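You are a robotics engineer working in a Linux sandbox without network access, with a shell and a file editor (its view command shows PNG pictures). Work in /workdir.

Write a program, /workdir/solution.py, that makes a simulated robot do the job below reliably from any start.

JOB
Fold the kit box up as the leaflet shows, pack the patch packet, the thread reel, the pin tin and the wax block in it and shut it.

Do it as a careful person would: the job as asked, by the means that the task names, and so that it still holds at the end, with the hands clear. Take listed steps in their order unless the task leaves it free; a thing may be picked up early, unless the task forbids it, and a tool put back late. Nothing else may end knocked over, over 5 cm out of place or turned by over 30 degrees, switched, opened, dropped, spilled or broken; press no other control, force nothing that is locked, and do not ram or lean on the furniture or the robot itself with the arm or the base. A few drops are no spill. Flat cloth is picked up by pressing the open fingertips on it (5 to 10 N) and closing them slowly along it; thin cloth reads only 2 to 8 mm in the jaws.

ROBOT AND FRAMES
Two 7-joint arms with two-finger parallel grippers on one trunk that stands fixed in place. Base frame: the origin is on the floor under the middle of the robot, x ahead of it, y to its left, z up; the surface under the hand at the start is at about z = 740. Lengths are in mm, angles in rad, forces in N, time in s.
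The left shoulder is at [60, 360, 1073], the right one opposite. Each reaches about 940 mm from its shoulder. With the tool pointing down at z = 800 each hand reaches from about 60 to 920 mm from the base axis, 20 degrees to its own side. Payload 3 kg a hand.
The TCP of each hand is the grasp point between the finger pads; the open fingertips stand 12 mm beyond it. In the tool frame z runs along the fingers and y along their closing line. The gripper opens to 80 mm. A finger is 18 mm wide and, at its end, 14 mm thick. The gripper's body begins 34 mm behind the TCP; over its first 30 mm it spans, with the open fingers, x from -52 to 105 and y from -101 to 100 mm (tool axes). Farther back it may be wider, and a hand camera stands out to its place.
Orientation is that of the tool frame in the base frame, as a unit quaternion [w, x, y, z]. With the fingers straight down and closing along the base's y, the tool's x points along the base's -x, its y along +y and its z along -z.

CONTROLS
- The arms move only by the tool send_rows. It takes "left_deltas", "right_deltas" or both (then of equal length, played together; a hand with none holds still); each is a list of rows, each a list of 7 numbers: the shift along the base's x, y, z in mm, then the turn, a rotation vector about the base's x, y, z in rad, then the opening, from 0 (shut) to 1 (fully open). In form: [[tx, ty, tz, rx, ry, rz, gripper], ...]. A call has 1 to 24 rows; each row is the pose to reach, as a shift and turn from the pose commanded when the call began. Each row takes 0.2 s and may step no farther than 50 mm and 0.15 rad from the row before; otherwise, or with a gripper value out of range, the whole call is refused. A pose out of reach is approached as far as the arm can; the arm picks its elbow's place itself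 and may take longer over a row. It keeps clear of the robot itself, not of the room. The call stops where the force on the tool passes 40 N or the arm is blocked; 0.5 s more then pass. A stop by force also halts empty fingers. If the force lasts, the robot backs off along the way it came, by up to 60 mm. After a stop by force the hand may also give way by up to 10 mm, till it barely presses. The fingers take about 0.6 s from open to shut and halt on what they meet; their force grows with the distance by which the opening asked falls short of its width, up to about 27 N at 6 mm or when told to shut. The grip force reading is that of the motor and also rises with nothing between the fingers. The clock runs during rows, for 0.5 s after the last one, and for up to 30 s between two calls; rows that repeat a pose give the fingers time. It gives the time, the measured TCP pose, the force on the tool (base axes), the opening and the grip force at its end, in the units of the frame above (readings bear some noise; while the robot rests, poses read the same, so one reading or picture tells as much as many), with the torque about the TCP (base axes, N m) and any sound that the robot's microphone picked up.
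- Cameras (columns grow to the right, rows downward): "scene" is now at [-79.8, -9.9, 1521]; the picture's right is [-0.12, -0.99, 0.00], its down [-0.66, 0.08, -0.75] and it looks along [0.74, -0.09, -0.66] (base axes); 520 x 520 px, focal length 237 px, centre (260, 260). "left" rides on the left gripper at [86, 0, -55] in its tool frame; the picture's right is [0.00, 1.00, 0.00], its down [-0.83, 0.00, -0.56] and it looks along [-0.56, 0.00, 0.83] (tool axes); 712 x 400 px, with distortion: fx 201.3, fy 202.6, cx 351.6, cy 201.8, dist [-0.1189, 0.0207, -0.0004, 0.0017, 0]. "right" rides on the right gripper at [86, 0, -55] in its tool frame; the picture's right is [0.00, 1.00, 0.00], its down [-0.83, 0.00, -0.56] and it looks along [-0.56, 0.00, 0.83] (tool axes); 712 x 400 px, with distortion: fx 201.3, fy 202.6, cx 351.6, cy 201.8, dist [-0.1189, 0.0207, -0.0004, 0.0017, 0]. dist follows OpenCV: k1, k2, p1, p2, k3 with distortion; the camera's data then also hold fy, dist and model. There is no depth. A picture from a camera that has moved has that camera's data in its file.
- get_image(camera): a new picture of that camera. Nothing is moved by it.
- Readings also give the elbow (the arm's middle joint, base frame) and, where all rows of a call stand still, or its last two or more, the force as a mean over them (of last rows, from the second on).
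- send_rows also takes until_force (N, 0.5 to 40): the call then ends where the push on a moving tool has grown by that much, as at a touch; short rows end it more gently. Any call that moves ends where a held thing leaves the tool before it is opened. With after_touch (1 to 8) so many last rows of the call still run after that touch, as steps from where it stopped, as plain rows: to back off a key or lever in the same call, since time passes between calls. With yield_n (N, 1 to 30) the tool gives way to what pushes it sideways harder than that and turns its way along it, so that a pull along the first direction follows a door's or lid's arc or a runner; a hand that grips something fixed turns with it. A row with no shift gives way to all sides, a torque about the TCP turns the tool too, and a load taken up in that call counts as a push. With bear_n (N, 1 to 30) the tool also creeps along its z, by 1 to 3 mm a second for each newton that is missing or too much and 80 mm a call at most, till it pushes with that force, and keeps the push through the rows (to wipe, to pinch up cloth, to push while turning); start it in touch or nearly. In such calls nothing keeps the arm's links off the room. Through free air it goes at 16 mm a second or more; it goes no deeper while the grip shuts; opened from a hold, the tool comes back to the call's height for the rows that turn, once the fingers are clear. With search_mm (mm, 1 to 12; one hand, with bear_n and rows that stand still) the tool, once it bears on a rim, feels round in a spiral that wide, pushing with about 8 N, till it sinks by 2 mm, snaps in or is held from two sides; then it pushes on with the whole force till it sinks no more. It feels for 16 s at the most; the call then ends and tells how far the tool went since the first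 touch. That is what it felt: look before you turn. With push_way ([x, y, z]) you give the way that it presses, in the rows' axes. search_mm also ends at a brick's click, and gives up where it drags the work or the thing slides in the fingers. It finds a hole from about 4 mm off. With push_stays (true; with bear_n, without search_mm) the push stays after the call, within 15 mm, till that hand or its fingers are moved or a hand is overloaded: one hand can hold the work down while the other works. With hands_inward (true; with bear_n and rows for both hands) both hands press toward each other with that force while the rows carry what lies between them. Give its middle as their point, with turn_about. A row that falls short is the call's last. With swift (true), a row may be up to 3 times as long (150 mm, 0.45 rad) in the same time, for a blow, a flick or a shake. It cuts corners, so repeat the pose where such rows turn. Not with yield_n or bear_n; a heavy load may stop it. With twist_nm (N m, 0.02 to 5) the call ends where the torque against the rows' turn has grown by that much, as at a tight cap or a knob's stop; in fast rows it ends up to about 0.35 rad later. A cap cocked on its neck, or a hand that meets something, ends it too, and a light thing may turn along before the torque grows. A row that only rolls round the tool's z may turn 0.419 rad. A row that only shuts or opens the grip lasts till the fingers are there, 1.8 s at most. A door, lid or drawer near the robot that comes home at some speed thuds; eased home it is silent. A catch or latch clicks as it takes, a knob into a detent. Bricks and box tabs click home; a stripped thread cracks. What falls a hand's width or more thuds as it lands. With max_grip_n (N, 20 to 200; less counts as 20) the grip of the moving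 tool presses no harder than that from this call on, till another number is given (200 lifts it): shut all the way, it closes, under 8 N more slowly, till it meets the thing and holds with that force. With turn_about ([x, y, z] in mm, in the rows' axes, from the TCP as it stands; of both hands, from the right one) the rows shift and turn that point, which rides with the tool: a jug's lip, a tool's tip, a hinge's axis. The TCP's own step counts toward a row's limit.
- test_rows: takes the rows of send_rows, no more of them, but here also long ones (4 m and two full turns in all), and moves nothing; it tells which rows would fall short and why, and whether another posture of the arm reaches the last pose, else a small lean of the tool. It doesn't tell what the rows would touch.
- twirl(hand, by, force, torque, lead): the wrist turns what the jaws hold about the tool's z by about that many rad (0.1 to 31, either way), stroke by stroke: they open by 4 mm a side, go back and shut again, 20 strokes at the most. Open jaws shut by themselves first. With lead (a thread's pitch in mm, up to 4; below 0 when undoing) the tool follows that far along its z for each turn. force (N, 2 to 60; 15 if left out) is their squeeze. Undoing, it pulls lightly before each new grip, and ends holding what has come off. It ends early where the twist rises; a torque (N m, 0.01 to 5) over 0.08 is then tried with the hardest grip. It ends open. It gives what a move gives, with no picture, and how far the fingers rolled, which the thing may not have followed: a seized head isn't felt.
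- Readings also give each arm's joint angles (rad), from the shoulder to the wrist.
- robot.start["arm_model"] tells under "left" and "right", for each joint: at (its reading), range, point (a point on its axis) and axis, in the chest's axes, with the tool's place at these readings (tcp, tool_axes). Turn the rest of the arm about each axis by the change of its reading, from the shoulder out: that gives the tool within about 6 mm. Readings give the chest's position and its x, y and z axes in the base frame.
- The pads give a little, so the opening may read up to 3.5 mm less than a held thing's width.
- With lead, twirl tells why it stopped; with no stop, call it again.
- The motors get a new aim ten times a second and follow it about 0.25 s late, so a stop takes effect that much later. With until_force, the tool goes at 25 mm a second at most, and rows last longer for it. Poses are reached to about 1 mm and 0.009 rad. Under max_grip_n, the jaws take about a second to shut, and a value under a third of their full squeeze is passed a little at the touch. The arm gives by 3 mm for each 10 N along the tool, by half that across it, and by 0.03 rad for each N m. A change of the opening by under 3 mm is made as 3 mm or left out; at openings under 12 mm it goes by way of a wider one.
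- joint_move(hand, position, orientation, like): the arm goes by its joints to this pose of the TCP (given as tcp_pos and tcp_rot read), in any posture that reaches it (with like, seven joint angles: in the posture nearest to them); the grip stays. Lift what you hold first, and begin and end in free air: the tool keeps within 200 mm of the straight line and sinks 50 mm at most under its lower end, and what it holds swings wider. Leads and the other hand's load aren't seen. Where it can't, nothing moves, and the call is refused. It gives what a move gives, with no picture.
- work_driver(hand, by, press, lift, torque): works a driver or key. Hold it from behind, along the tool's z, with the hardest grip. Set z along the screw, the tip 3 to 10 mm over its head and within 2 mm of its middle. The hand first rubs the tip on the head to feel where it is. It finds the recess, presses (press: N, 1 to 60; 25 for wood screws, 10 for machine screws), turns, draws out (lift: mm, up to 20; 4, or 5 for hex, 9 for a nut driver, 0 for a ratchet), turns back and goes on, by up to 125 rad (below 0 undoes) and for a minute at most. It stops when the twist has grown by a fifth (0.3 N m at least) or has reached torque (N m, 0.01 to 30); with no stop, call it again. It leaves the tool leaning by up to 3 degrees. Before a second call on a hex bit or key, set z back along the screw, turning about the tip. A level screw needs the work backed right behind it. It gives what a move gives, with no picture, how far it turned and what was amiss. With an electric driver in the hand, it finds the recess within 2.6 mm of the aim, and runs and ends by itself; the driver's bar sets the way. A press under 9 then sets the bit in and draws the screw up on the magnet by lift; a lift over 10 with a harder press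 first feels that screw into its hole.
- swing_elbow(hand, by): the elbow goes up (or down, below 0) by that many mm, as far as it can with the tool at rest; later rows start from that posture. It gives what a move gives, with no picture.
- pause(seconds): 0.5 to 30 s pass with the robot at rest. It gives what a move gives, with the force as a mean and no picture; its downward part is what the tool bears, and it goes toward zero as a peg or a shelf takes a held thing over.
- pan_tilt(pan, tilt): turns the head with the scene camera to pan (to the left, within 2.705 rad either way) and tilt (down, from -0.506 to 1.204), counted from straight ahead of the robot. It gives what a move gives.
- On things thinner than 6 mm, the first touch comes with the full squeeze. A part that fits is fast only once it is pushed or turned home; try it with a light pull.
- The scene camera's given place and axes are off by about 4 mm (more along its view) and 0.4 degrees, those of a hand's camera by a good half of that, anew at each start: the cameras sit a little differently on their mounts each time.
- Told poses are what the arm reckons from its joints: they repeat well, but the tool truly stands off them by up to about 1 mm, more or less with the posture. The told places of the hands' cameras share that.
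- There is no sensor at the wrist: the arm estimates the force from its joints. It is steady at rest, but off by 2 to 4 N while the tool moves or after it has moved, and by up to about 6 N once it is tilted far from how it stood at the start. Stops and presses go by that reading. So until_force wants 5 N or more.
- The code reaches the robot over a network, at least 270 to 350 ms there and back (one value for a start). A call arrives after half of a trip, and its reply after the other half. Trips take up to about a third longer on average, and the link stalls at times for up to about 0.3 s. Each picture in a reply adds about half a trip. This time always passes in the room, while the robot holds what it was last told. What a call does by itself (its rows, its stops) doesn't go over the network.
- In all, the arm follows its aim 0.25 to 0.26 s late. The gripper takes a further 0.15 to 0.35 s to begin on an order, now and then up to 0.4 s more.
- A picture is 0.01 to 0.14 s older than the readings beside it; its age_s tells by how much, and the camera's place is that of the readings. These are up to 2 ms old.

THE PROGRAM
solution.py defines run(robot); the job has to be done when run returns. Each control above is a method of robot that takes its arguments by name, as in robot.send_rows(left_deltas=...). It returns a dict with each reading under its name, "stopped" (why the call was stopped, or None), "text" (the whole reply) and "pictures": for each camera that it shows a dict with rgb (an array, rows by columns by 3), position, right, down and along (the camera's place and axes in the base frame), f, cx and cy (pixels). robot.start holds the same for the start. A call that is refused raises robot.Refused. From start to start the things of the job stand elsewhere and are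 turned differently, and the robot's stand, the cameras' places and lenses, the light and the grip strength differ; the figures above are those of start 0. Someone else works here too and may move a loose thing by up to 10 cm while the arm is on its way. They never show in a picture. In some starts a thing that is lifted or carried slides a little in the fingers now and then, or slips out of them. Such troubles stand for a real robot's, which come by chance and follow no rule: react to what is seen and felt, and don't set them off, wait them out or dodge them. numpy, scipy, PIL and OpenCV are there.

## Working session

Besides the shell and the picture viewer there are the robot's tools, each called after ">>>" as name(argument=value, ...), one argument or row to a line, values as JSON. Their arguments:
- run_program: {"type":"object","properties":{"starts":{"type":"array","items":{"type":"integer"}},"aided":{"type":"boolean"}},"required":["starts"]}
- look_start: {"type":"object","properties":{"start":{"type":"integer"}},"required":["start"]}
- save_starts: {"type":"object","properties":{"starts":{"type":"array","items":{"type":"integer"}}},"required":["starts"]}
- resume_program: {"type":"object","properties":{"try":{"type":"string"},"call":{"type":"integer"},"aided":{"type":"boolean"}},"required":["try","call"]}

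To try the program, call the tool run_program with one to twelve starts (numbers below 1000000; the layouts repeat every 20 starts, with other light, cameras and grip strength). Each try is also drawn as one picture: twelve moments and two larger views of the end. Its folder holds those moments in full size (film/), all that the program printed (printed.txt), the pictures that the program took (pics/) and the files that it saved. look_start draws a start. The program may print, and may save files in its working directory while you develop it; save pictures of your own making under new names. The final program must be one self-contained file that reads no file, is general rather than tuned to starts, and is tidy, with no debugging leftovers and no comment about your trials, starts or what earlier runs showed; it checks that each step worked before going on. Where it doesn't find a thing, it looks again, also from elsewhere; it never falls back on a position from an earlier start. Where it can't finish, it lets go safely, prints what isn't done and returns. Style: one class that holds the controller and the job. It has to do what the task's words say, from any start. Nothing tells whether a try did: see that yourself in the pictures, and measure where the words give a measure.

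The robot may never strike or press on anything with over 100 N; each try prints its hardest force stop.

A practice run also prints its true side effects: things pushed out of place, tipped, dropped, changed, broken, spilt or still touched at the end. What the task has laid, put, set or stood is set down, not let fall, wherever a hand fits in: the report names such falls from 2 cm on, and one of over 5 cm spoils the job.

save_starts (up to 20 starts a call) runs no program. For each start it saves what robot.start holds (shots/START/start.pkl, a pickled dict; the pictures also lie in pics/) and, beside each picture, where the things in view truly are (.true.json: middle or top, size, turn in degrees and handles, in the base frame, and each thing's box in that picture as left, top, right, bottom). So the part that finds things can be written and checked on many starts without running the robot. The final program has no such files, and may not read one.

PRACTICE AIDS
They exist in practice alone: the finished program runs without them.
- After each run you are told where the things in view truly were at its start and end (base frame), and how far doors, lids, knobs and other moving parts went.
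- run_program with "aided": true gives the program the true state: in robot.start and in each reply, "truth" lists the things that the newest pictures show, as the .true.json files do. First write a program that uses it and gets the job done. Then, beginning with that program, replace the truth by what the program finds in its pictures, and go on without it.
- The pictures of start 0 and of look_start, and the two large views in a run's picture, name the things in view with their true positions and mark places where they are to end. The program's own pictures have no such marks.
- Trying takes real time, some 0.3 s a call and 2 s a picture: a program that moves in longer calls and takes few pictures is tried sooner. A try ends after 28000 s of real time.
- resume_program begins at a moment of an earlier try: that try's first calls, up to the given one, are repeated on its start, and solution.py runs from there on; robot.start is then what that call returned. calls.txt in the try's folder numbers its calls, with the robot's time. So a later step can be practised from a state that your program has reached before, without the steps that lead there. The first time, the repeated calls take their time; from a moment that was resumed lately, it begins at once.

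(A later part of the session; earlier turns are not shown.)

```bash
cd /workdir && sed -n 900,1360p main.py
```

```text
                    pose, things = self.gripping(place, grip), {**self.things, name: place}
                    if (sample(self.bare, cells[None]).min() > room and not self.in_the_way(outline, 24)
                            and np.linalg.norm(points[:, None, :2] - outline[::3, :2], axis=2).min() > room + 10
                            and self.reaches(L, pose) and self.clearance(pose, points) > room / 2
                            and self.choose_grip(name, True, things)
                            and all(self.choose_grip(other, False, things) for other in others)):
                        return place
        raise RuntimeError(f'there is no room to put the {name} aside')

    def but(self, name):
        return {other: place for other, place in self.things.items() if other != name}

    def unpacked(self):
        return [name for name in THINGS if name not in self.things or not self.in_box(self.things[name])]

    def put_aside(self, name):
        """Move a thing to a better place; first its neighbour, if that keeps the hand from it."""
        for other in self.unpacked():
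            if (other != name and not self.choose_grip(name, False)
                    and self.choose_grip(name, False, self.but(other)) and self.choose_grip(other, False)):
                self.put_aside(other)
        grip, _ = self.pick(name, upright=False)
        place = self.parking(name, grip)
        self.carry(name, grip, place)
        self.lower(place, grip)
        self.release(place, grip)

    def clear_table(self):
        """Put aside what lies in the way of the folding."""
        for _ in range(4):
            self.survey(THINGS)
            names = [name for name, place in self.things.items()
                     if self.in_the_way(placed(edge_points(THINGS[name]['solid']), place))]
            if not names:
                return
            for name in names:
                self.put_aside(name)
        raise RuntimeError(f'the {names[0]} stays in the way')

    def pack(self, name):
        """Put a thing into its slot in the box, unless it lies in the box already."""
        self.survey([other for other in THINGS if other == name or other in self.unpacked()])
        if self.in_box(self.things[name]):
            return
        if not self.choose_grip(name, True):
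            self.put_aside(name)
        grip, seat = self.pick(name, upright=True)
        x, y, last_y = THINGS[name]['slot']

        def slot(y):
            return np.array([*placed((x, y, 0), self.box)[:2], self.box[2] + 270 - grip[0]])

        def over(y, height):
            return self.gripping(slot(y), grip, height, 0)

        self.carry(name, grip, slot(-175))
        self.fly(L, [over(-175, OVER_WALL), over(min(y, 0), OVER_WALL)], 25)
        self.check_grip(grip)
        view = self.view(L)
        slid = self.seat(view, name, grip) - seat
        held = placed(THINGS[name]['solid'], slot(min(y, 0) - slid), OVER_WALL)
        self.find_box_in({**view, 'seen': view['seen'] & (1 - self.outline(view, [held], grow=12))})
        y += slid
        self.fly(L, [over(y, OVER_WALL)], 25)
        for _ in range(3):
            height = self.lower(slot(y), grip, 2 * MID)
            if height < 12:
                break
            # It stands on a wall or on its neighbour.
            y += -5 * np.sign(y - slid) if height > 35 else -3
            self.move({L: [self.changed(self.aim[L], rise=6), over(y, 2 * MID + height + 6)]}, 4)
        self.move({L: [over(last_y + slid, 2 * MID + height + 0.5)]}, 4, until_force=8)
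        self.release(slot(last_y), grip)
        self.travel(L, self.at(L, 0, 0, 150, 270, 80))
        x, y, _ = self.box
        if not (self.find_thing([self.look(L)], name, (x - 130, x + 130, y - 130, y + 130))
                and self.in_box(self.things[name])):
            raise RuntimeError(f'the {name} is not seen in the box')

    # ---- Ways to fold ----

    def lift_edge(self, hand, panel, spot, azimuth):
        """Break a flat panel's crease in: bear on its cut edge with a finger's back and swing it up."""
        out, crease, length = EDGES[panel]
        other = OTHER[hand]
        pinning = self.aim[other].copy()
        against = np.array([*(turn([0, 0, self.box[2]])[:2, :2] @ out), 0, 0, 0, 0, 0])
        corner = (0, -FINGER * out @ way(azimuth - 90), TIP[2])

        def edge(angle, bite, z=0):
            rise = length * sin(angle)
            return self.at(hand, *(out * (crease + length * cos(angle) - bite) + spot), SKIM + z + rise,
                           azimuth, 0, out * min(12, 1.3 * rise), corner)

        # A first small lift leaves the edge a little up, where the finger gets a surer hold of it.
        loosen = [(1, 5), (2.5, 7), (4.5, 7), (7, 7)]
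        swing = [(1, 5), (2, 8), (3.5, 10), (6, 12), (9, 12), (13, 12), (18, 12), (24, 12), (30, 12), (36, 11),
                 (42, 10), (48, 8), (54, 7), (60, 6)]
        self.travel(hand, edge(0, -12, 90), edge(0, -12, 14))
        for stroke, retreat in ((loosen, (0, -4, -8)), (swing, (0, -6, -16, -30, -45))):
            self.move({hand: [edge(0, -8, 4)] + [edge(0, -6, z) for z in (2, 1.2, 0.7, 0.3, 0)]}, 2)
            stroke = [(0, bite) for bite in np.arange(-4.5, 3.1, 1.5)] + stroke
            shares = [max(0, bite - 3) / 2 for _, bite in stroke]
            self.move({hand: [edge(angle, bite - share) for (angle, bite), share in zip(stroke, shares)],
                       other: [pinning + against * share for share in shares]}, turn_step=8.4)
            self.move({hand: [edge(stroke[-1][0], bite) for bite in retreat], other: [pinning]})
        self.travel(hand, self.at(hand, *(out * (crease + length + 25) + spot), 130, azimuth))
        self.check(hand, panel, 26, (0, 60), (LIFTED, 60))

    def push_over(self, hand, panel, spot, azimuth, top, seconds=0, lean=(0, 0), face=FINGER):
        """Fold a raised panel far past upright, since it springs back by nearly half."""
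        out, crease, length = EDGES[panel]
        radius = length - 8.5

        def finger(distance, z, share=0):
            return self.at(hand, *(out * (crease + distance + face) + spot), z, azimuth, 0, np.multiply(lean, share))

        def pushing(angle, off=0):
            share = np.clip(angle / 60 - 1, 0, 1)
            if angle <= 90:
                return finger(length * cos(angle) + MID * sin(angle) + off,
                              max(5, MID + length * sin(angle) - 9.5), share)
            return finger(radius * cos(angle) + MID * sin(angle), MID + radius * sin(angle) - MID * cos(angle), share)

        first = np.clip(self.fold[panel] - 14, 15, 75)
        self.travel(hand, self.changed(pushing(first, 12), 90), self.changed(pushing(first, 12), rise=9))
        slow = 12 if top > 150 else 3
        self.move({hand: [pushing(first, 7)] + [pushing(angle) for angle in np.arange(top - 18, first, -7)[::-1]]
                   + [pushing(angle) for angle in np.linspace(top - 16, top, slow)]}, 8)
        if seconds:
            self.robot.pause(seconds=seconds)
        self.move({hand: [pushing(angle) for angle in np.arange(top, 90, -10)]
                   + [finger(25, radius), finger(45, radius), finger(45, 90)]}, 14)
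        self.travel(hand, finger(45, 130))

    def slide_box(self, hand, x, y, azimuth, station, play):
        """Slide the box to a station by an upright panel that the hand has pinched."""
        start, first = self.box, self.aim[hand][3]
        poses = []
        for share in np.linspace(0, 1, 12):
            place = between(start, station, share)
            poses.append(self.at(hand, x, y, 23, azimuth, place=place))
            poses[-1][3] = first + place[2] - start[2]
        self.move({hand: poses}, 15, 4)
        self.box = np.array(station, float)
        self.set_jaws(hand, play)
        self.gripped[hand] = None
        self.rise(hand, 130)
        self.look(hand)
        if np.abs(self.box - station)[:2].max() > 30 or abs(wrap(self.box[2] - station[2])) > 8:
            raise RuntimeError('the box has not come along')

    def swing_ear(self, side, end, top):
        """Fold a side's ear at the front (-1) or back (1) end with the flank of the left fingers."""
        s = SIGN[side]
        flip = 90 - 90 * s + 90 * (end + 1)

        def flank(angle, z=17, off=0):
            along, outward = np.array([-s * sin(angle), end * cos(angle)]), np.array([s * cos(angle), end * sin(angle)])
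            held = np.clip(angle, -25, 140)
            half = 9 * cos(angle - held) + FINGER * abs(sin(angle - held))
            pose = self.at(L, *((s * 88, end * EAR_Y) + 44 * along + (MID + half + off) * outward), z,
                           flip + s * end * 60)
            pose[3] += s * end * (held - 60)
            return pose

        first = np.clip(self.fold[f'{side} {"front" if end < 0 else "back"} ear'], -45, 60)
        self.travel(L, flank(first, HOVER, 20))
        self.move({L: [flank(first, off=20)]}, 25)
        self.move({L: [flank(first, off=6)] + [flank(angle) for angle in np.arange(top, first, -7)[::-1]]}, 7)
        self.move({L: [flank(angle) for angle in np.linspace(top, 78, 11)] + [flank(78, off=10), flank(78, 85, 10)]}, 25)

    def nudge_side(self, side):
        """Push a side back upright; folding its ear has drawn it out."""
        s = SIGN[side]

        def beside(gap, z):
            return self.at(L, s * (88 + FINGER + gap), -50, z, 90 - 180 * s)

        self.fly(L, [beside(25, 85), beside(25, 36), beside(10, 36)], 25)
        self.move({L: [beside(-2.5, 36)] * 2}, 2)
        self.move({L: [beside(15, 36), beside(15, HOVER)]}, 25)

    def lid_pose(self, wall, lid, distance, lean, bite=0):
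        """The right hand behind the lid, its tip so far from the lid's crease, at these two angles."""
        crease, length = (FLOOR_Y, MID) + WALL * way(wall), FLAP_Y - LID_Y + MID
        if wall + lid + lean < 90:
            y, z = crease + (length - bite) * way(wall + lid) - (length - distance) * way(90 - lean)
        else:
            y, z = crease + distance * way(wall + lid) + (MID - bite) * way(wall + lid - 90)
        return self.at(R, 0, y, z, 90, 0, (0, lean), TIP_CORNER)

    def press_front(self):
        """Hold the tray down by its front wall, with the left hand leaning out of the lid's way."""
        self.travel(R, self.at(R, 0, 400, 200, 90, 0, (0, 20)))
        self.travel(L, self.at(L, 0, -40, 200, 270, 80))
        self.look(L)
        self.pin(L, 0, -83, 270, 0, (0, -38), z=54, force=14)

    def lid_path(self):
        """The right hand's poses from behind the leaning lid to where it holds the back wall upright."""
        first = np.clip(self.fold['back wall'] - 15, 15, 70)
        return [self.lid_pose(wall, 0, 130 - 2 * max(0, wall - 70), 45) for wall in np.arange(90, first - 1, -5)[::-1]]

    def stand_lid(self):
        self.travel(R, self.at(R, 0, 330, 170, 90, 0, (0, 30)), self.at(R, 0, 330, 60, 90, 0, (0, 45), TIP_CORNER))
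        self.move({R: self.lid_path()}, 20)
        self.move({R: [self.lid_pose(90, 2, 40, 45, 1)]}, 10)

    # ---- The steps ----

    def turn_box(self):
        """Raise the right side and slide the box by it to where both arms reach it."""
        right_works = (self.box[2] % 360 > 172 and self.reaches(L, self.at(L, -20, -105, 3, 180))
                       and self.reaches(R, self.at(R, 165, 55, 0, 90)))
        hand, end = (R, 1) if right_works else (L, -1)
        if self.fold['right side'] < LIFTED:
            self.set_up(hand, (165, 45 * end, 90 * end), -25, -45 * end, 180)
            self.lift_edge(hand, 'right side', (0, 45 * end), 90 * end)
        self.set_up(hand, (165, 55 * end, 90 * end), -20, -105 * end, 180, 80)
        self.push_over(hand, 'right side', (0, 55 * end), 90 * end, 100)
        self.check(hand, 'right side', 49, (0, 90), (30, 90))

        def astride(share, z=22):
            return self.at(hand, SIDE_X + 16 * share, 55 * end, z, 90 * end, 80 * share)

        self.fly(hand, [astride(1, 90), astride(1)], 25)
        self.gripped[hand] = 'right side'
        self.move({hand: [astride(share) for share in np.linspace(1, 0, 8)]})
        if not 0.5 < self.set_jaws(hand, 0) < 6:
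            raise RuntimeError('the right side is not in the fingers')
        self.rest(OTHER[hand])
        self.slide_box(hand, SIDE_X, 55 * end, 90 * end, FRONT_STATION, 80)
        self.rest(hand)

    def fold_side(self, side):
        panel, s = side + ' side', SIGN[side]
        if self.fold[panel] < LIFTED:
            self.set_up(L, (165 * s, -45, 270), -25 * s, 45, 0)
            self.lift_edge(L, panel, (0, -45), 270)
        self.set_up(L, (145 * s, -55, 270), 0, 105, 0, 80)
        again = self.fold[panel] > 70
        self.push_over(L, panel, (0, -55), 270, 170 if again else 164, 25 if again else 15, (0, -6))
        self.fold.update({side + ' front ear': -36, side + ' back ear': -36})
        self.check(L, panel, 93, (30, 120), (88, 104))

    def fold_ear(self, side, end):
        panel = f'{side} {"front" if end < 0 else "back"} ear'
        if end < 0:
            self.set_up(L, (60 * SIGN[side], -90, 270), 0, 165, 0, 80)
        else:
            self.set_up(L, (60 * SIGN[side], 40, 270), 0, 305, 90, 80, (0, 8))
        self.swing_ear(side, end, (162 if end < 0 else 165) + (6 if self.fold[panel] > 60 else 0))
        if end < 0:
            self.nudge_side(side)
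        self.travel(L, self.at(L, 40 * SIGN[side], -40 if end < 0 else 90, 130, 270))
        self.fold[side + ' side'] = 90
        self.check(L, panel, 88, (-50, 120), (80, 100))

    def fold_front(self):
        """Raise the front wall and roll its top and inner wall over the ears till the tabs click in."""
        x = 18
        self.set_up(L, (x, -220, 0), -55, 95, 180, 80)
        if self.fold['inner wall'] < LIFTED:
            self.lift_edge(L, 'inner wall', (x, 0), 0)

        def rolling(wall, roll):
            total = wall + roll
            top = (-FLOOR_Y, MID) + WALL * way(180 - wall) + 6.7 * way(180 - wall - 0.55 * roll)
            reach = 48.2 if total <= 90 else 38.2 if total <= 180 else np.interp(total, (180, 240), (24.2, 41))
            y, z = top + reach * way(180 - total) + MID * way(270 - total)
            y, z = y - (FINGER if total <= 180 else 0), max(5, z - 10) if total <= 90 else z
            opening = 42 if total < 180 else y + 86.1
            return self.at(L, x, y - opening / 2, z, 0, opening)

        def astride(y, z, opening):
            return self.at(L, x, y, z, 0, opening)

        def righting(wall, opening, lean, rise=0):
            y, z = (-FLOOR_Y, MID + rise) + 40 * way(180 - wall) + 4.5 * way(270 - wall)
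            return self.at(L, x, y, z, 0, opening, (0, -lean), (0, opening / 2, TIP[2]))

        stages = [(0, 10), (0, 30), (10, 45), (40, 50), (65, 52), (85, 55), (91, 70), (91, 89), (90, 110),
                  (90, 130), (90, 150)]
        if self.fold['front wall'] < 30:
            self.travel(L, astride(-235, 90, 42), astride(-235, 14, 42))
            self.move({L: [astride(-230, 5, 42), rolling(*stages[0])]}, 4)
        else:
            # A wall that has sprung back is stood up with the outer finger first.
            stages = stages[8:]
            self.travel(L, righting(25, 80, 28, 90), righting(25, 80, 28))
            self.move({L: [righting(wall, 80, 28) for wall in range(30, 94, 7)]
                       + [righting(93, opening, 28) for opening in (70, 60, 50, 42, 42)]}, 5)
            self.move({L: [rolling(*stages[0])]}, 3, 3)
        self.fold.update({'front wall': 52, 'wall top': 25, 'inner wall': 77})
        for a, b in zip(stages, stages[1:]):
            self.move({L: [rolling(*angles) for angles in np.linspace(a, b, 5)[1:]]}, 5)
        # The jaws squeeze the tabs over their slots; the inner finger keeps them there while the palm presses.
        self.rise(R)
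        heard = self.move({L: [astride(y, 13, opening) for y, opening in np.linspace((-71, 28), (-EAR_Y, 8), 8)]})
        self.set_jaws(L, 0, max_grip_n=200)
        for z in (6, 8, 4):
            self.set_jaws(L, 14)
            heard += self.move({L: [astride(-EAR_Y, z, 14)]}, 2)
            self.set_jaws(L, 0)
            heard += self.move({L: [astride(-80, 0, 0)]}, 2)
            self.set_jaws(L, 14)
            heard += self.move({L: [astride(-83, -5, 14)] * 2}, 2)
            self.move({L: [astride(-80, 7, 14), astride(-EAR_Y, 11, 14)]}, 3)
            if 'click' in heard:
                break
        self.set_jaws(L, 40)
        self.travel(L, astride(-60, 150, 80))
        if 'click' not in heard:
            raise RuntimeError('the tabs have not clicked in')
        self.fold.update({'wall top': 82, 'inner wall': 97, 'left front ear': 90, 'right front ear': 90})
        self.check(L, 'front wall', 90, (0, 110), (82, 98))

    def draw_box_on(self):
        """Slide the box by its front wall to where both arms reach its lid."""
        self.rest(R)
        self.travel(L, self.at(L, 0, -EAR_Y, 130, 0, 40))
        self.look(L)
        self.fly(L, [self.at(L, 0, -EAR_Y, z, 0, 40) for z in (80, 22)], 20)
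        self.gripped[L] = 'front wall'
        if not 5 < self.set_jaws(L, 0) < 14:
            raise RuntimeError('the front wall is not in the fingers')
        self.slide_box(L, 0, -EAR_Y, 0, BACK_STATION, 40)

    def fold_wing(self, side):
        panel, s = side + ' lid wing', SIGN[side]
        if self.fold[panel] < LIFTED:
            self.set_up(L, (151 * s, 200, 270), -30 * s, 288, 90 + 90 * s, 0, (-12 if s > 0 else 4, 0))
            self.lift_edge(L, panel, (0, 200), 270)
        self.set_up(L, (140 * s, 202, 270), 0, 308, 90, 80, (0, 10))
        self.push_over(L, panel, (0, 202), 270, 176, 12 if self.fold[panel] > 70 else 3, (0, -10))
        self.check(L, panel, 96, (20, 130), (88, 115))

    def fold_flap(self):
        """Crease the flap to short of square, so that it will spring against the inner wall and hold."""
        pin = (20, 165, 270, 0, (0, -15))
        if self.fold['lid flap'] < LIFTED:
            self.set_up(R, (-30, 355, 180), *pin)
            self.lift_edge(R, 'lid flap', (-30, 0), 180)
        self.set_up(R, (0, 350, 90), *pin)
        top = 142 + (2 * (72 - self.fold['lid flap']) if self.fold['lid flap'] > 55 else 0)
        self.push_over(R, 'lid flap', (0, 0), 90, top, 0, (0, 10), face=9)
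        self.stand_by(L, self.aim[L])
        self.travel(R, self.at(R, 40, 250, 130, 180, 80))
        self.check(R, 'lid flap', 72, (20, 110), (60, 100))

    def fold_back_wall(self):
        """Raise the lid by its left wing, then stand the back wall upright; it stays leaning back."""
        def on_wing(angle, opening=0, off=0):
            y, z = (FLOOR_Y, MID) + 140 * way(angle) + 21 * way(angle + 90) + off * way(angle + 52)
            return self.at(R, -LID_X, y, z, 90, opening, (0, 38 - angle))

        self.rise(L)
        self.press_front()
        if self.fold['back wall'] < 15:
            self.fly(R, [on_wing(0, 30, 110), on_wing(0, 30, 40)])
            self.move({R: [on_wing(0, 30)]}, 10)
            self.gripped[R] = 'left lid wing'
            if not 0.5 < self.set_jaws(R, 0) < 6:
                raise RuntimeError('the wing is not in the fingers')
            self.move({R: [on_wing(angle) for angle in np.linspace(3, 60, 16)]}, 12)
            self.move({R: [on_wing(angle) for angle in np.linspace(55, 28, 6)]}, 20)
            self.set_jaws(R, 30)
            self.gripped[R] = None
            self.move({R: [on_wing(28, 30, 90)]}, 20)
            self.fold['back wall'] = 27
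        self.stand_lid()
        self.robot.pause(seconds=10)
        self.move({R: self.lid_path()[::-1] + [self.at(R, 0, 330, 60, 90, 0, (0, 45), TIP_CORNER)]}, 20)
        self.travel(R, self.at(R, 0, 400, 200, 90, 0, (0, 20)))
        self.travel(L, self.at(L, -110, 40, 170, 270))
        self.check(L, 'back wall', 50, (0, 90), (30, 90))

    def shut(self):
        """Swing the lid down, tuck its flap in behind the inner wall and press it home."""
        def closing(lid, bite=1):
            return self.lid_pose(90, lid, 38, np.interp(lid, (0, 40, 65, 90), (45, 45, 25, 0)), bite)

        def tucking(y, z):
            return self.at(L, 0, y, z, 270, 0, (0, -38), TIP_CORNER)

        self.press_front()
        self.stand_lid()
        self.move({R: [closing(lid) for lid in (*range(5, 61, 5), 63, 65)]}, 4)
        self.pins[L] = False
        self.move({L: [tucking(-76, 65), tucking(-110, 65), tucking(-110, 93)]}, 5)
        for y, z, bite in ((-92, 93, 1), (-84, 92, 2), (-76, 90, 3), (-68, 87, 3.5), (-64, 83, 4),
                           (-64, 75, 5.5), (-66, 67, 7.5)):
            self.move({L: [tucking(y, z)], R: [closing(65, bite)]}, 3)
        self.move({R: [closing(75, 4)]}, 2)
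        self.move({L: [tucking(-76, 70), tucking(-110, 77), tucking(-140, 110)]}, 5)
        for lid, bite in ((80, 4), (85, 4), (90, 3), (90, 6)):
            self.move({R: [closing(lid, bite)]}, 2)
        self.move({R: [closing(90, -3), closing(90, -20)]}, 2)
        self.rest(R)
        self.robot.pause(seconds=5)
        self.fold.update({'back wall': 89, 'lid flap': 87})
        self.travel(L, self.at(L, -20, -30, 150, 180, 80), self.at(L, -20, -30, 100, 180, 80))
        self.check(L, 'lid', 92, (0, 96), (86, 100))

    # ---- The job ----

    def let_go(self):
        """Set down or release what the hands hold, and lift them clear."""
        for hand in (L, R):
            if self.gripped[hand] in THINGS and self.reply[hand + '_width'] > 20:
                self.move({hand: [self.changed(self.aim[hand], PAD_HEIGHT - 6)]}, 4, until_force=8)
            if self.gripped[hand] or 4 < self.reply[hand + '_width'] < 45:
                self.set_jaws(hand, min(80, self.reply[hand + '_width'] + (8 if self.gripped[hand] in THINGS else 30)))
                self.gripped[hand] = None
            self.move({hand: [self.changed(self.aim[hand], rise=20)]}, 4, until_force=25)
            self.pins[hand] = False
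            self.rise(hand, 130)

    def attempt(self, step, *arguments, tries=3):
        for _ in range(tries):
            try:
                step(*arguments)
                return True
            except (RuntimeError, self.robot.Refused) as trouble:
                print(f'{step.__name__} {" ".join(map(str, arguments))}: {trouble}')
                try:
                    self.let_go()
                except (RuntimeError, self.robot.Refused) as trouble:
                    print(f'letting go: {trouble}')
        return False

    def steps(self):
        return [
            ('find the box', self.find_box),
            ('set up the right camera', self.calibrate, R),
            ('set up the left camera', self.calibrate, L),
            ('clear the table', self.clear_table),
            ('turn the box', self.turn_box),
            *((f'fold the {side} side', self.fold_side, side) for side in (L, R)),
            *((f'fold the {side} front ear', self.fold_ear, side, -1) for side in (L, R)),
            ('fold the front wall', self.fold_front),
            ('draw the box on', self.draw_box_on),
            *((f'fold the {side} back ear', self.fold_ear, side, 1) for side in (R, L)),
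            *((f'fold the {side} wing', self.fold_wing, side) for side in (L, R)),
            ('fold the flap', self.fold_flap),
            ('fold the back wall', self.fold_back_wall),
            *((f'pack the {name}', self.pack, name) for name in THINGS),
            ('shut the lid', self.shut)]

    def run(self):
        steps = self.steps()
        while steps and self.attempt(*steps[0][1:]):
            steps.pop(0)
        for hand in (R, L):
            self.attempt(self.rest, hand, tries=2)
        print('Not done: ' + ', '.join(step[0] for step in steps) if steps else 'The box is packed and shut.')


def run(robot):
    KitBoxJob(robot).run()
```

```bash
cd /workdir && cat dev.py mk.py c1.py fl.py G
```

```text
# ---- development only ----
import pickle, base64, zlib, time, inspect, traceback
np.set_printoptions(precision=1, suppress=True, linewidth=250)
STATE, OPT = '@STATE@', '@OPT@'
LOG, MOV = open('log.txt', 'w'), open('moves.txt', 'w')


def log(*a, to=(LOG, MOV)):
    for f in to:
        f.write(' '.join(' '.join(map(str, a)).replace('[ ', '[').replace('. ', ' ').replace('.]', ']').split()) + '\n'); f.flush()


def print(*a):
    log('!!', *a)


def short(n):
    return ''.join(w[0] for w in n.split()).upper()


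class Spy:
    def __init__(s, robot):
        s.robot, s.start, s.Refused, s.T, s.t, s.last = robot, robot.start, robot.Refused, {}, robot.start['t'], []
        s.note(robot.start)

    def note(s, r):
        s.t = r.get('t', s.t)
        s.last = r.get('truth', s.last)
        s.T.update({t['name']: t for t in s.last})

    def __getattr__(s, name):
        def call(**k):
            r = getattr(s.robot, name)(**k)
            s.note(r)
            return r
        return call


class Dev(KitBoxJob):
    pics, states, sends, tag = [], [], [], ''

    def true(s, n):
        t = s.robot.T.get(n)
        return None if t is None else np.array([*t['centre'][:2], t['yaw']])

    def folds(s):
        return ' '.join(f"{short(t['name'][8:])}{t['now']:.0f}" for t in s.robot.last if t['name'].startswith('kit box ') and abs(t.get('now', 0)) > 2)

    def err(s, p, n, sym=360):
        t = s.true(n)
        if t is None or p is None:
            return None
        e = p - t
        e[2] = (e[2] + sym / 2) % sym - sym / 2
        return e

    def where(s):
        return '<'.join(f'{f.function}:{f.lineno}' for f in [f for f in inspect.stack(0)[2:9] if f.function not in ('move', 'fly', 'travel', 'rise', 'attempt', 'run', 'look', 'view', 'picture', 'set_jaws')][:2])

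    def send(s, rows, options):
        super().send(rows, options)
        r, o = s.reply, []
        box = s.true('kit box') if s.robot.last else s.box
        box = np.zeros(3) if box is None else box
        B = turn([0, 0, -box[2]])
        for h in (L, R):
            if h in rows or s.pins[h]:
                m = s.measured(h)
                o.append(f"{h[0]}{local(m[:3] + tool_axes(m) @ TIP, box)} e{(B @ (m - s.aim[h])[:3])} F{(B @ s.force(h)).round()} w{r[h + '_width']}")
                if h in rows and (np.abs(m - s.aim[h])[:3].max() > 12 or np.abs(m - s.aim[h])[3:6].max() > 4) and not r['stopped']:
                    log('  off', s.where(), h, (m - s.aim[h])[:6], to=[LOG])
        s.sends.append(dict(tag=s.tag, where=s.where(), t=r['t'], hands=list(rows), q={h: r[h + '_joint angles'] for h in (L, R)}, aim={h: s.aim[h].copy() for h in (L, R)},
                            m={h: s.measured(h) for h in (L, R)}, stop=r['stopped'], now={t['name']: t.get('now') for t in s.robot.last}))
        log(f"{r['t']:.1f}", s.where(), *o, r['stopped'] or '', r.get('heard') or '', '|', box, s.folds(), to=[MOV])
        if r['stopped'] or r.get('heard'):
            log('  ', f"{r['t']:.1f}", s.where(), (r['stopped'] or '')[:60], r.get('heard') or '', to=[LOG])

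    def stand_by(s, hand, pose):
        t = s.robot.t
        super().stand_by(hand, pose)
        log('  stand_by', hand, f'{s.robot.t - t:.1f}s elbow {s.elbow_out(hand):.0f}', np.array(s.reply[hand + '_joint angles']), (s.measured(hand) - s.aim[hand])[:6], s.reply['stopped'] or '', to=[MOV])

    def pin(s, hand, *a, **k):
        super().pin(hand, *a, **k)
        log(f'  elb {s.elbow_out(L):.0f}/{s.elbow_out(R):.0f}', to=[MOV])

    def state(s):
        return pickle.dumps({k: v for k, v in s.__dict__.items() if k not in ('robot', 'reply', 'bare', 'clutter')})

    def picture(s, camera):
        p = super().picture(camera)
        s.pics.append(dict(cam=camera, tag=s.tag, where=s.where(), position=p['position'], state=s.state(), T=dict(s.robot.T), seen=[t['name'] for t in s.robot.last],
                           reply={k: v for k, v in s.reply.items() if k not in ('pictures', 'text', 'truth')}))
        return p

    def fit(s, *a, **k):
        r = super().fit(*a, **k)
        s.share = r[1]
        return r

    def fit_box(s, view, place, *a):
        ok = super().fit_box(view, place, *a)
        e = s.err(s.box, 'kit box')
        bad = not ok or (e is not None and (np.abs(e[:2]).max() > 3 or abs(e[2]) > 1.5))
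        log(f'  p{len(s.pics) - 1} box', e if e is not None else s.box, f'{s.share:.2f}', '' if ok else 'NOFIT', to=(LOG, MOV) if bad else [MOV])
        if OPT.get('trust') and e is not None and s.mount[L].any() and (not ok or np.abs(e).max() > 3):
            s.box, ok = s.true('kit box'), True
        return ok

    def angle(s, view, panel, *a):
        seen, t = super().angle(view, panel, *a), s.robot.T.get('kit box ' + panel, {}).get('now')
        if panel == 'inner wall' and t is not None:
            t = round(t + s.robot.T['kit box wall top']['now'], 1)
        log(f'  p{len(s.pics) - 1} {short(panel)} {seen:.0f}/{t}')
        if OPT.get('trust') and t is not None:
            seen = s.fold[panel] = t
        return seen

    def fit_thing(s, view, name, place, *a):
        r = super().fit_thing(view, name, place, *a)
        log(f'  p{len(s.pics) - 1} {name} fit', s.err(r[0], name, THINGS[name]['symmetry']), f'{r[1]:.2f}', to=[MOV])
        return r

    def find_thing(s, views, name, *a):
        ok = super().find_thing(views, name, *a)
        e = s.err(s.things.get(name), name, THINGS[name]['symmetry'])
        bad = not ok or (e is not None and (np.abs(e[:2]).max() > 3 or (abs(e[2]) > 6 and name[0] == 'p')))
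        log(f'  p{len(s.pics) - 1} {name}', s.things.get(name), e, '' if ok else 'NOT SEEN', to=(LOG, MOV) if bad else [MOV])
        return ok

    def seat(s, view, name, grip):
        r, t, m = super().seat(view, name, grip), s.robot.T.get(name), s.measured(L)
        log(f'  p{len(s.pics) - 1} seat {r:.1f} {s.share:.2f}', '' if t is None else (np.array(t['centre']) - m[:3]) @ tool_axes(m), '' if t is None else t['tilt'])
        return r

    def attempt(s, step, *a, **k):
        s.tag = step.__name__ + ' ' + ' '.join(map(str, a))
        s.states.append(dict(tag=s.tag, t=s.robot.t, index=s.index, state=s.state(), more=dict(bare=s.bare, clutter=s.clutter)))
        pickle.dump(s.states, open('states.pkl', 'wb'))
        if s.index == OPT.get('stop'):
            raise SystemExit
        log(f'#{s.index} t={s.robot.t:.0f} {s.tag}')
        ok = super().attempt(step, *a, **{**k, **OPT.get('attempt', {})})
        s.index += 1
        if step.__name__ == 'calibrate':
            log('   mount', s.mount[a[0]], s.err(s.box, 'kit box'), f'{s.share:.2f}')
        elif step.__name__ == 'pack' and s.robot.last:
            log('  ', *[f"{n[:3]}{local((*t['centre'][:2], t['centre'][2]), s.true('kit box'))} y{wrap(t['yaw'] - s.true('kit box')[2]):.0f} t{t['tilt']}" for n, t in s.robot.T.items() if n in THINGS and s.in_box(t['centre'])])
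        elif step.__name__ != 'rest':
            log('  ', s.true('kit box') if s.robot.last else s.box, s.folds())
        pickle.dump(s.pics, open('pics.pkl', 'wb'))
        return ok

    index = 0

    def steps(s):
        return super().steps()[s.index:]


def run(robot):
    job = Dev(Spy(robot))
    if STATE:
        job.__dict__.update(pickle.loads(zlib.decompress(base64.b64decode(STATE))))
    try:
        exec(OPT.get('code', 'job.run()'), {**globals(), 'job': job, 'self': job})
    except SystemExit:
        pass
    except Exception:
        LOG.write(''.join(traceback.format_exc().splitlines(True)[-9:]))
    pickle.dump(job.pics, open('pics.pkl', 'wb'))
    pickle.dump(job.sends, open('sends.pkl', 'wb'))
    LOG.flush()
"""mk.py [trust] [stop=N] [tries=N] [from=RUN:INDEX] [code=FILE] -> solution.py (dev build)"""
import sys,glob,pickle,base64,zlib
opt={}; state=''
for a in sys.argv[1:]:
    k,_,v=a.partition('=')
    if k=='trust': opt[k]=1
    elif k=='stop': opt[k]=int(v)
    elif k=='tries': opt['attempt']={'tries':int(v)}
    elif k=='code': opt[k]=open(v).read()
    elif k=='from':
        run,i=v.split(':'); d=glob.glob(f'runs/{run}*')[0]; S=[s for s in pickle.load(open(d+'/states.pkl','rb')) if s['index']==int(i)][0]
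        st={**pickle.loads(S['state']),**S['more'],'index':int(i)}; state=base64.b64encode(zlib.compress(pickle.dumps(st))).decode()
        call=[l.split() for l in open(d+'/calls.txt')]; c=min(call,key=lambda l:abs(float(l[1])-S['t']))
        print('resume',d[5:],'call',c,S['tag'],S['t'])
m=open('main.py').read(); m=m[:m.index('def run(robot)')]
open('solution.py','w').write(m+open('dev.py').read().replace("'@STATE@'",repr(state)).replace("'@OPT@'",repr(opt)))
self.aim={h:self.measured(h) for h in (L,R)}
self.aim[L][6]=0; self.aim[R][6]=80; self.pins[R]=True
self.fold['inner wall']=26
self.run()
import pickle,sys,glob,re,numpy as np
for r in sys.argv[1:]:
    d=glob.glob(f'runs/{r}*')[0]; S=pickle.load(open(d+'/sends.pkl','rb')); M={l.split()[0]:l for l in open(d+'/moves.txt')}
    print('==',d)
    for s in S:
        n=s['now']; a=[n.get('kit box '+k) for k in ('front wall','wall top','inner wall')]
        if ('fold_front' in s['tag'] or not s['tag']) and None not in a and a[1]+a[2]>165:
            f,w,i=np.radians(a); y=-81.6-51*np.cos(f)-6.7*np.cos(f+w)-51*np.cos(f+w+i); z=1.5+51*np.sin(f)+6.7*np.sin(f+w)+51*np.sin(f+w+i)
            l=M.get(f"{s['t']:.1f}",''); m=re.search(r'l\[.*?w[\d.]+',l)
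            print(f"{s['t']:.0f}",a,f'tab {y:.1f} {z:.1f}',m[0] if m else '','CLICK' if 'click' in l else '')
#!/bin/bash
# G [run] : log ; G run from to : moves between patterns
d=$(ls -d /workdir/runs/${1}* | tail -1)
if [ -z "$2" ]; then cut -c1-200 $d/log.txt | sed 's/<<module>:1//; s/ (the readings are from after the stop)//; s/; the commanded pose is now the measured one//' | awk '{printf "%s%s", (/^#|^!!|Trace|File|Error/ ? "\n" : " ; "), $0}'; echo
else sed -n "/$2/,/${3:-zzzz}/p" $d/moves.txt | sed 's/<<module>:1//; s/ (the readings are from after the stop)//; s/; the commanded pose is now the measured one//; s/\[ /[/g; s/ \]/]/g' | python3 -c "
import sys,re
last={}; lb=None
for l in sys.stdin:
    l=l.rstrip()
    if ' | ' in l or l.endswith('|'):
        a,b=l.rsplit('|',1); m=re.match(r' *(\[.*?\])(.*)',b); box,rest=(m[1],m[2]) if m else ('',b); o=[]
        if box!=lb: o.append(box); lb=box
        for k,v in re.findall(r'([A-Z]+)(-?\d+)',rest):
            if k not in last or abs(last[k]-int(v))>1: o.append(k+v); last[k]=int(v)
        a=re.sub(r'(?<=\d)\.\d(?=[ \]])','',a) if '${R:-}' else a
        a=re.sub(r'<\w+:\d+','',a)
        l=a+'| '+' '.join(o)
    print(l[:220])
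"; fi
```

```bash
cd /workdir && ls runs | tail -20 && python3 fl.py 053 054 055 056 | cut -c1-150
```

```text
043_start10
044_start16
044_start2
044_start3
044_start7
045_start16
045_start17
045_start2
045_start7
046_start7
047_start7
048_start16
049_start16
050_start7
051_start7
052_start7
053_start7
054_start7
055_start7
056_start7
== runs/053_start7
554 [90.0, 70.1, 110.0] tab -75.4 3.8 l[19.1 -77.7 16.2] e[0.3 0.1 2.7] F[1 0 0] w9.2 
556 [90.0, 67.2, 112.7] tab -75.3 4.1 l[19.2 -76.1 32.8] e[0 -0.2 -3.4] F[-2 2 -9] w9.8 
557 [90.1, 66.7, 113.2] tab -75.4 4.1 l[14.1 -71.4 69.8] e[ 0.5 -1.6 -60.2] F[1 -6 -2] w11.4 
== runs/054_start7
557 [89.9, 72.2, 108.0] tab -75.4 3.6 l[19.6 -78.7 15.5] e[-0.5 0.5 2.5] F[2 -3 7] w9.2 
558 [89.9, 72.2, 108.0] tab -75.4 3.6 l[19.6 -78.6 15.5] e[-0.5 0.6 2.5] F[2 -3 7] w9.2 
560 [89.9, 72.7, 107.5] tab -75.4 3.5 l[19.6 -78.9 15.5] e[-0.5 4 8.5] F[2 3 18] w9.2 
563 [89.8, 69.8, 108.5] tab -73.8 3.9 l[18.6 -78 15.5] e[-0.5 3.9 8.5] F[1 -1 -0] w14.2 
564 [89.8, 69.6, 108.7] tab -73.8 3.9 l[18 -80.3 9.5] e[-1 2.6 6.5] F[-1 4 13] w14.5 
566 [89.7, 70.1, 108.2] tab -73.8 3.8 l[18 -79.1 9.4] e[-1 3.8 12.4] F[1 3 26] w14.2 
568 [89.8, 69.7, 108.5] tab -73.7 3.9 l[19.3 -78.2 13 ] e[0.2 -0.3 0 ] F[0 -1 -0] w14.2 
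570 [90.0, 69.5, 110.5] tab -75.3 3.8 l[19.1 -78.6 13.5] e[0 0.4 0.5] F[1 -1 0] w9.1 
571 [90.0, 69.5, 110.5] tab -75.3 3.8 l[19 -78.7 13.6] e[-0.1 0.3 0.6] F[1 -1 0] w9.1 
573 [90.0, 69.8, 110.3] tab -75.4 3.8 l[19.5 -78.9 12.7] e[-0.6 3 5.7] F[1 3 12] w9.1 
576 [90.0, 69.7, 110.4] tab -75.4 3.8 l[19.4 -78.3 13.1] e[-0.7 2.6 6.1] F[1 -1 0] w9.2 
578 [89.4, 71.1, 102.7] tab -69.8 4.1 l[19.4 -76.4 12.9] e[-0.6 2.5 5.9] F[1 -2 0] w13.9 
580 [89.4, 71.3, 102.4] tab -69.7 4.1 l[19.3 -76.6 9.4] e[-0.7 3.3 6.4] F[1 2 12] w14.3 
582 [89.4, 71.4, 102.3] tab -69.7 4.1 l[19 -75.7 9.3] e[-0.9 4.2 12.3] F[1 1 24] w14.4 
584 [89.4, 71.2, 102.5] tab -69.7 4.1 l[19.3 -75.9 12.8] e[0.3 0.1 -0.2] F[0 -1 -1] w14.2 
586 [90.0, 70.0, 110.1] tab -75.4 3.8 l[19.4 -78.8 12.5] e[0.3 0.2 -0.5] F[0 -1 -0] w9.1 
587 [90.0, 70.0, 110.1] tab -75.4 3.8 l[19.4 -78.8 12.5] e[0.3 0.2 -0.5] F[0 -1 -0] w9.1 
590 [90.0, 70.1, 110.1] tab -75.5 3.8 l[19 -78.1 9.7] e[-0.1 1.9 2.7] F[0 1 4] w9.1 
591 [89.7, 70.1, 106.9] tab -72.6 3.9 l[19.9 -78.1 9.5] e[-0.1 0.8 2.5] F[-0 0 3] w14.1 
593 [89.6, 70.5, 106.4] tab -72.5 3.9 l[19.8 -78.2 9.4] e[-0.2 2.7 6.4] F[1 2 12] w14.1 
595 [89.6, 70.9, 105.9] tab -72.4 3.8 l[19.7 -77.8 9.3] e[-0.3 4 12.3] F[3 0 26] w14.1 
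597 [89.6, 70.1, 106.4] tab -72.2 3.9 l[20.2 -77 12.9] e[0.2 -0 -0.1] F[0 -0 0] w14.1 
599 [89.6, 70.1, 106.4] tab -72.2 3.9 l[20.1 -77 13 ] e[0.1 -0 0 ] F[0 -0 0] w40.1 
600 [89.6, 70.1, 106.4] tab -72.2 3.9 l[20.5 -76.6 105 ] e[0.5 0.3 0 ] F[0 1 0] w40.1 
602 [89.6, 70.1, 106.4] tab -72.2 3.9 l[20.2 -56.6 149.7] e[0.2 0.4 -0.3] F[1 -0 1] w80.0 
604 [89.6, 70.1, 106.4] tab -72.2 3.9 l[19.6 -57.1 169.9] e[-0.4 -0.1 -0.1] F[0 -1 -0] w80.0 
606 [89.6, 70.1, 106.4] tab -72.2 3.9  
== runs/055_start7
556 [89.8, 69.7, 107.3] tab -72.7 3.9 l[18.2 -76.9 15.6] e[-0.4 0.2 2.6] F[-0 -5 10] w10.9 
557 [90.0, 70.9, 109.2] tab -75.4 3.7 l[18.1 -77.8 15.5] e[-0.5 0.4 2.5] F[-0 -3 6] w9.2 
558 [90.0, 70.9, 109.2] tab -75.4 3.7 l[18.1 -77.7 15.5] e[-0.5 0.5 2.5] F[-0 -3 6] w9.2 
561 [89.8, 69.7, 108.7] tab -73.9 3.9 l[18.5 -77.8 15.5] e[-0.1 0.5 2.5] F[-0 -1 0] w14.2 
563 [89.8, 69.7, 108.7] tab -73.9 3.9 l[18.1 -78.2 9.6] e[-0.4 -0 3.6] F[1 -2 9] w14.2 
564 [90.0, 70.0, 110.1] tab -75.4 3.8 l[18.8 -78.9 9.6] e[-0.7 0.3 3.6] F[0 -1 8] w9.1 
566 [90.0, 70.1, 110.1] tab -75.5 3.8 l[18.8 -78 9.6] e[-0.7 0.2 3.6] F[-0 -1 9] w9.1 
567 [90.0, 70.4, 109.7] tab -75.4 3.7 l[18.7 -77.9 9.6] e[-0.8 1.9 9.6] F[2 -1 22] w9.1 
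570 [89.7, 74.9, 104.0] tab -74.2 3.3 l[18.8 -78.2 9.5] e[-0.7 1.7 9.5] F[-1 -0 1] w14.2 
571 [89.4, 90.3, 88.9] tab -74.2 1.5 l[18.4 -77.8 7.2] e[-1.1 5 12.2] F[2 2 26] w14.2 CLICK
574 [89.4, 90.7, 88.5] tab -74.2 1.5 l[18.1 -78.5 10.9] e[-0.5 -0.3 -0.1] F[0 -0 1] w14.2 
575 [89.4, 90.7, 88.5] tab -74.2 1.5 l[18.1 -78.5 10.8] e[-0.5 -0.3 -0.2] F[0 -0 1] w40.2 
577 [89.4, 90.7, 88.5] tab -74.2 1.5 l[18.1 -78.1 105.1] e[-0.5 0.1 0.1] F[-1 -2 0] w40.2 
578 [89.4, 90.7, 88.5] tab -74.2 1.5 l[17.5 -60 151.1] e[-1.1 -0.1 1.1] F[0 -1 0] w80.0 
== runs/056_start7
580 [90.6, 54.8, 124.1] tab -75.1 5.3 l[19.5 -78.7 12.8] e[0.2 -0.3 -0.2] F[-0 1 -0] w8.9 
581 [90.6, 57.0, 122.3] tab -75.3 5.1 l[19.5 -78.6 12.9] e[0.2 -0.2 -0.1] F[-0 1 -0] w8.9 
583 [90.5, 46.5, 124.7] tab -68.9 6.6 l[19.3 -75.5 13.1] e[0.1 -0.1 0.1] F[-1 1 -0] w14.5 
585 [90.5, 47.2, 124.2] tab -69.0 6.5 l[18.8 -75.5 11.4] e[-0.4 -0.1 5.4] F[3 -3 12] w14.7 
587 [90.6, 57.3, 122.0] tab -75.3 5.1 l[19.7 -78.7 10.3] e[-0.5 -0.3 4.3] F[1 -2 12] w8.9 
588 [90.6, 57.7, 121.6] tab -75.3 5.0 l[19.7 -78.6 10.3] e[-0.5 -0.2 4.3] F[0 -2 12] w8.9 
590 [90.5, 58.2, 121.2] tab -75.3 5.0 l[18.2 -78.8 10.3] e[-0.6 1.6 10.3] F[2 -3 23] w8.9 
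592 [90.4, 49.3, 122.9] tab -69.6 6.3 l[19.2 -76 11.2] e[-0.6 1.4 11.2] F[1 1 2] w14.2 
594 [89.4, 71.0, 103.0] tab -70.0 4.1 l[18.9 -76.9 9.5] e[-0.9 3.5 14.5] F[3 1 32] w14.9 
596 [89.8, 60.6, 112.6] tab -69.7 5.2 l[19.3 -75.9 10.7] e[0.4 -0.2 -0.3] F[0 0 0] w14.3 
598 [89.8, 60.3, 112.8] tab -69.7 5.2 l[19.3 -75.7 10.9] e[0.4 0 -0.1] F[0 0 0] w14.3 
599 [89.8, 60.2, 112.9] tab -69.7 5.2 l[20.5 -75.2 10.6] e[0.3 0.2 2.6] F[1 -1 5] w14.3 
601 [90.4, 61.3, 118.3] tab -75.3 4.7 l[19.2 -78.1 10.4] e[-0 0.3 2.4] F[2 -1 5] w9.0 
602 [90.4, 61.2, 118.4] tab -75.4 4.7 l[19.2 -78.1 10.4] e[-0 0.3 2.4] F[2 -1 5] w9.0 
604 [90.4, 61.1, 118.4] tab -75.3 4.7 l[19.1 -77.9 10.4] e[-0.2 2.1 10.4] F[4 -2 22] w9.0 
606 [90.0, 56.0, 116.5] tab -69.4 5.7 l[20.2 -75.8 10.8] e[-0.1 2.2 10.8] F[1 0 3] w14.4 
608 [89.4, 71.1, 102.7] tab -69.8 4.1 l[19.8 -76.6 9.6] e[-0.3 4.4 14.6] F[2 2 30] w14.7 
610 [89.7, 62.0, 111.2] tab -69.7 5.1 l[19 -76.1 10.7] e[-0.2 -0.7 -0.3] F[1 -1 1] w14.3 
612 [89.7, 61.8, 111.3] tab -69.6 5.1 l[19.1 -76 10.7] e[-0.1 -0.6 -0.3] F[1 -1 1] w14.3 
613 [89.7, 62.4, 110.7] tab -69.6 5.0 l[18.9 -75.8 10.3] e[-0.4 0.5 6.3] F[0 -2 14] w14.5 
615 [90.3, 65.5, 114.4] tab -75.4 4.2 l[19.9 -77.7 9.9] e[-0.4 0.6 5.9] F[1 -4 15] w9.1 
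616 [90.3, 65.5, 114.4] tab -75.4 4.2 l[19.9 -77.7 9.9] e[-0.4 0.6 5.9] F[1 -4 14] w9.1 
618 [90.3, 65.5, 114.3] tab -75.3 4.2 l[19.9 -77.7 9.9] e[-0.4 2.3 9.9] F[2 -4 24] w9.1 
621 [89.9, 60.2, 113.4] tab -70.1 5.2 l[19.8 -76.5 10.5] e[-0.4 2.5 10.5] F[0 -1 3] w15.2 
623 [89.4, 71.0, 102.9] tab -69.9 4.1 l[19.9 -76.5 9.3] e[-0.3 5.5 14.3] F[-0 5 30] w15.4 
626 [89.9, 60.5, 113.2] tab -70.2 5.1 l[20.4 -75.6 11.2] e[0.2 -0.3 0.2] F[-0 -1 0] w13.7 
```

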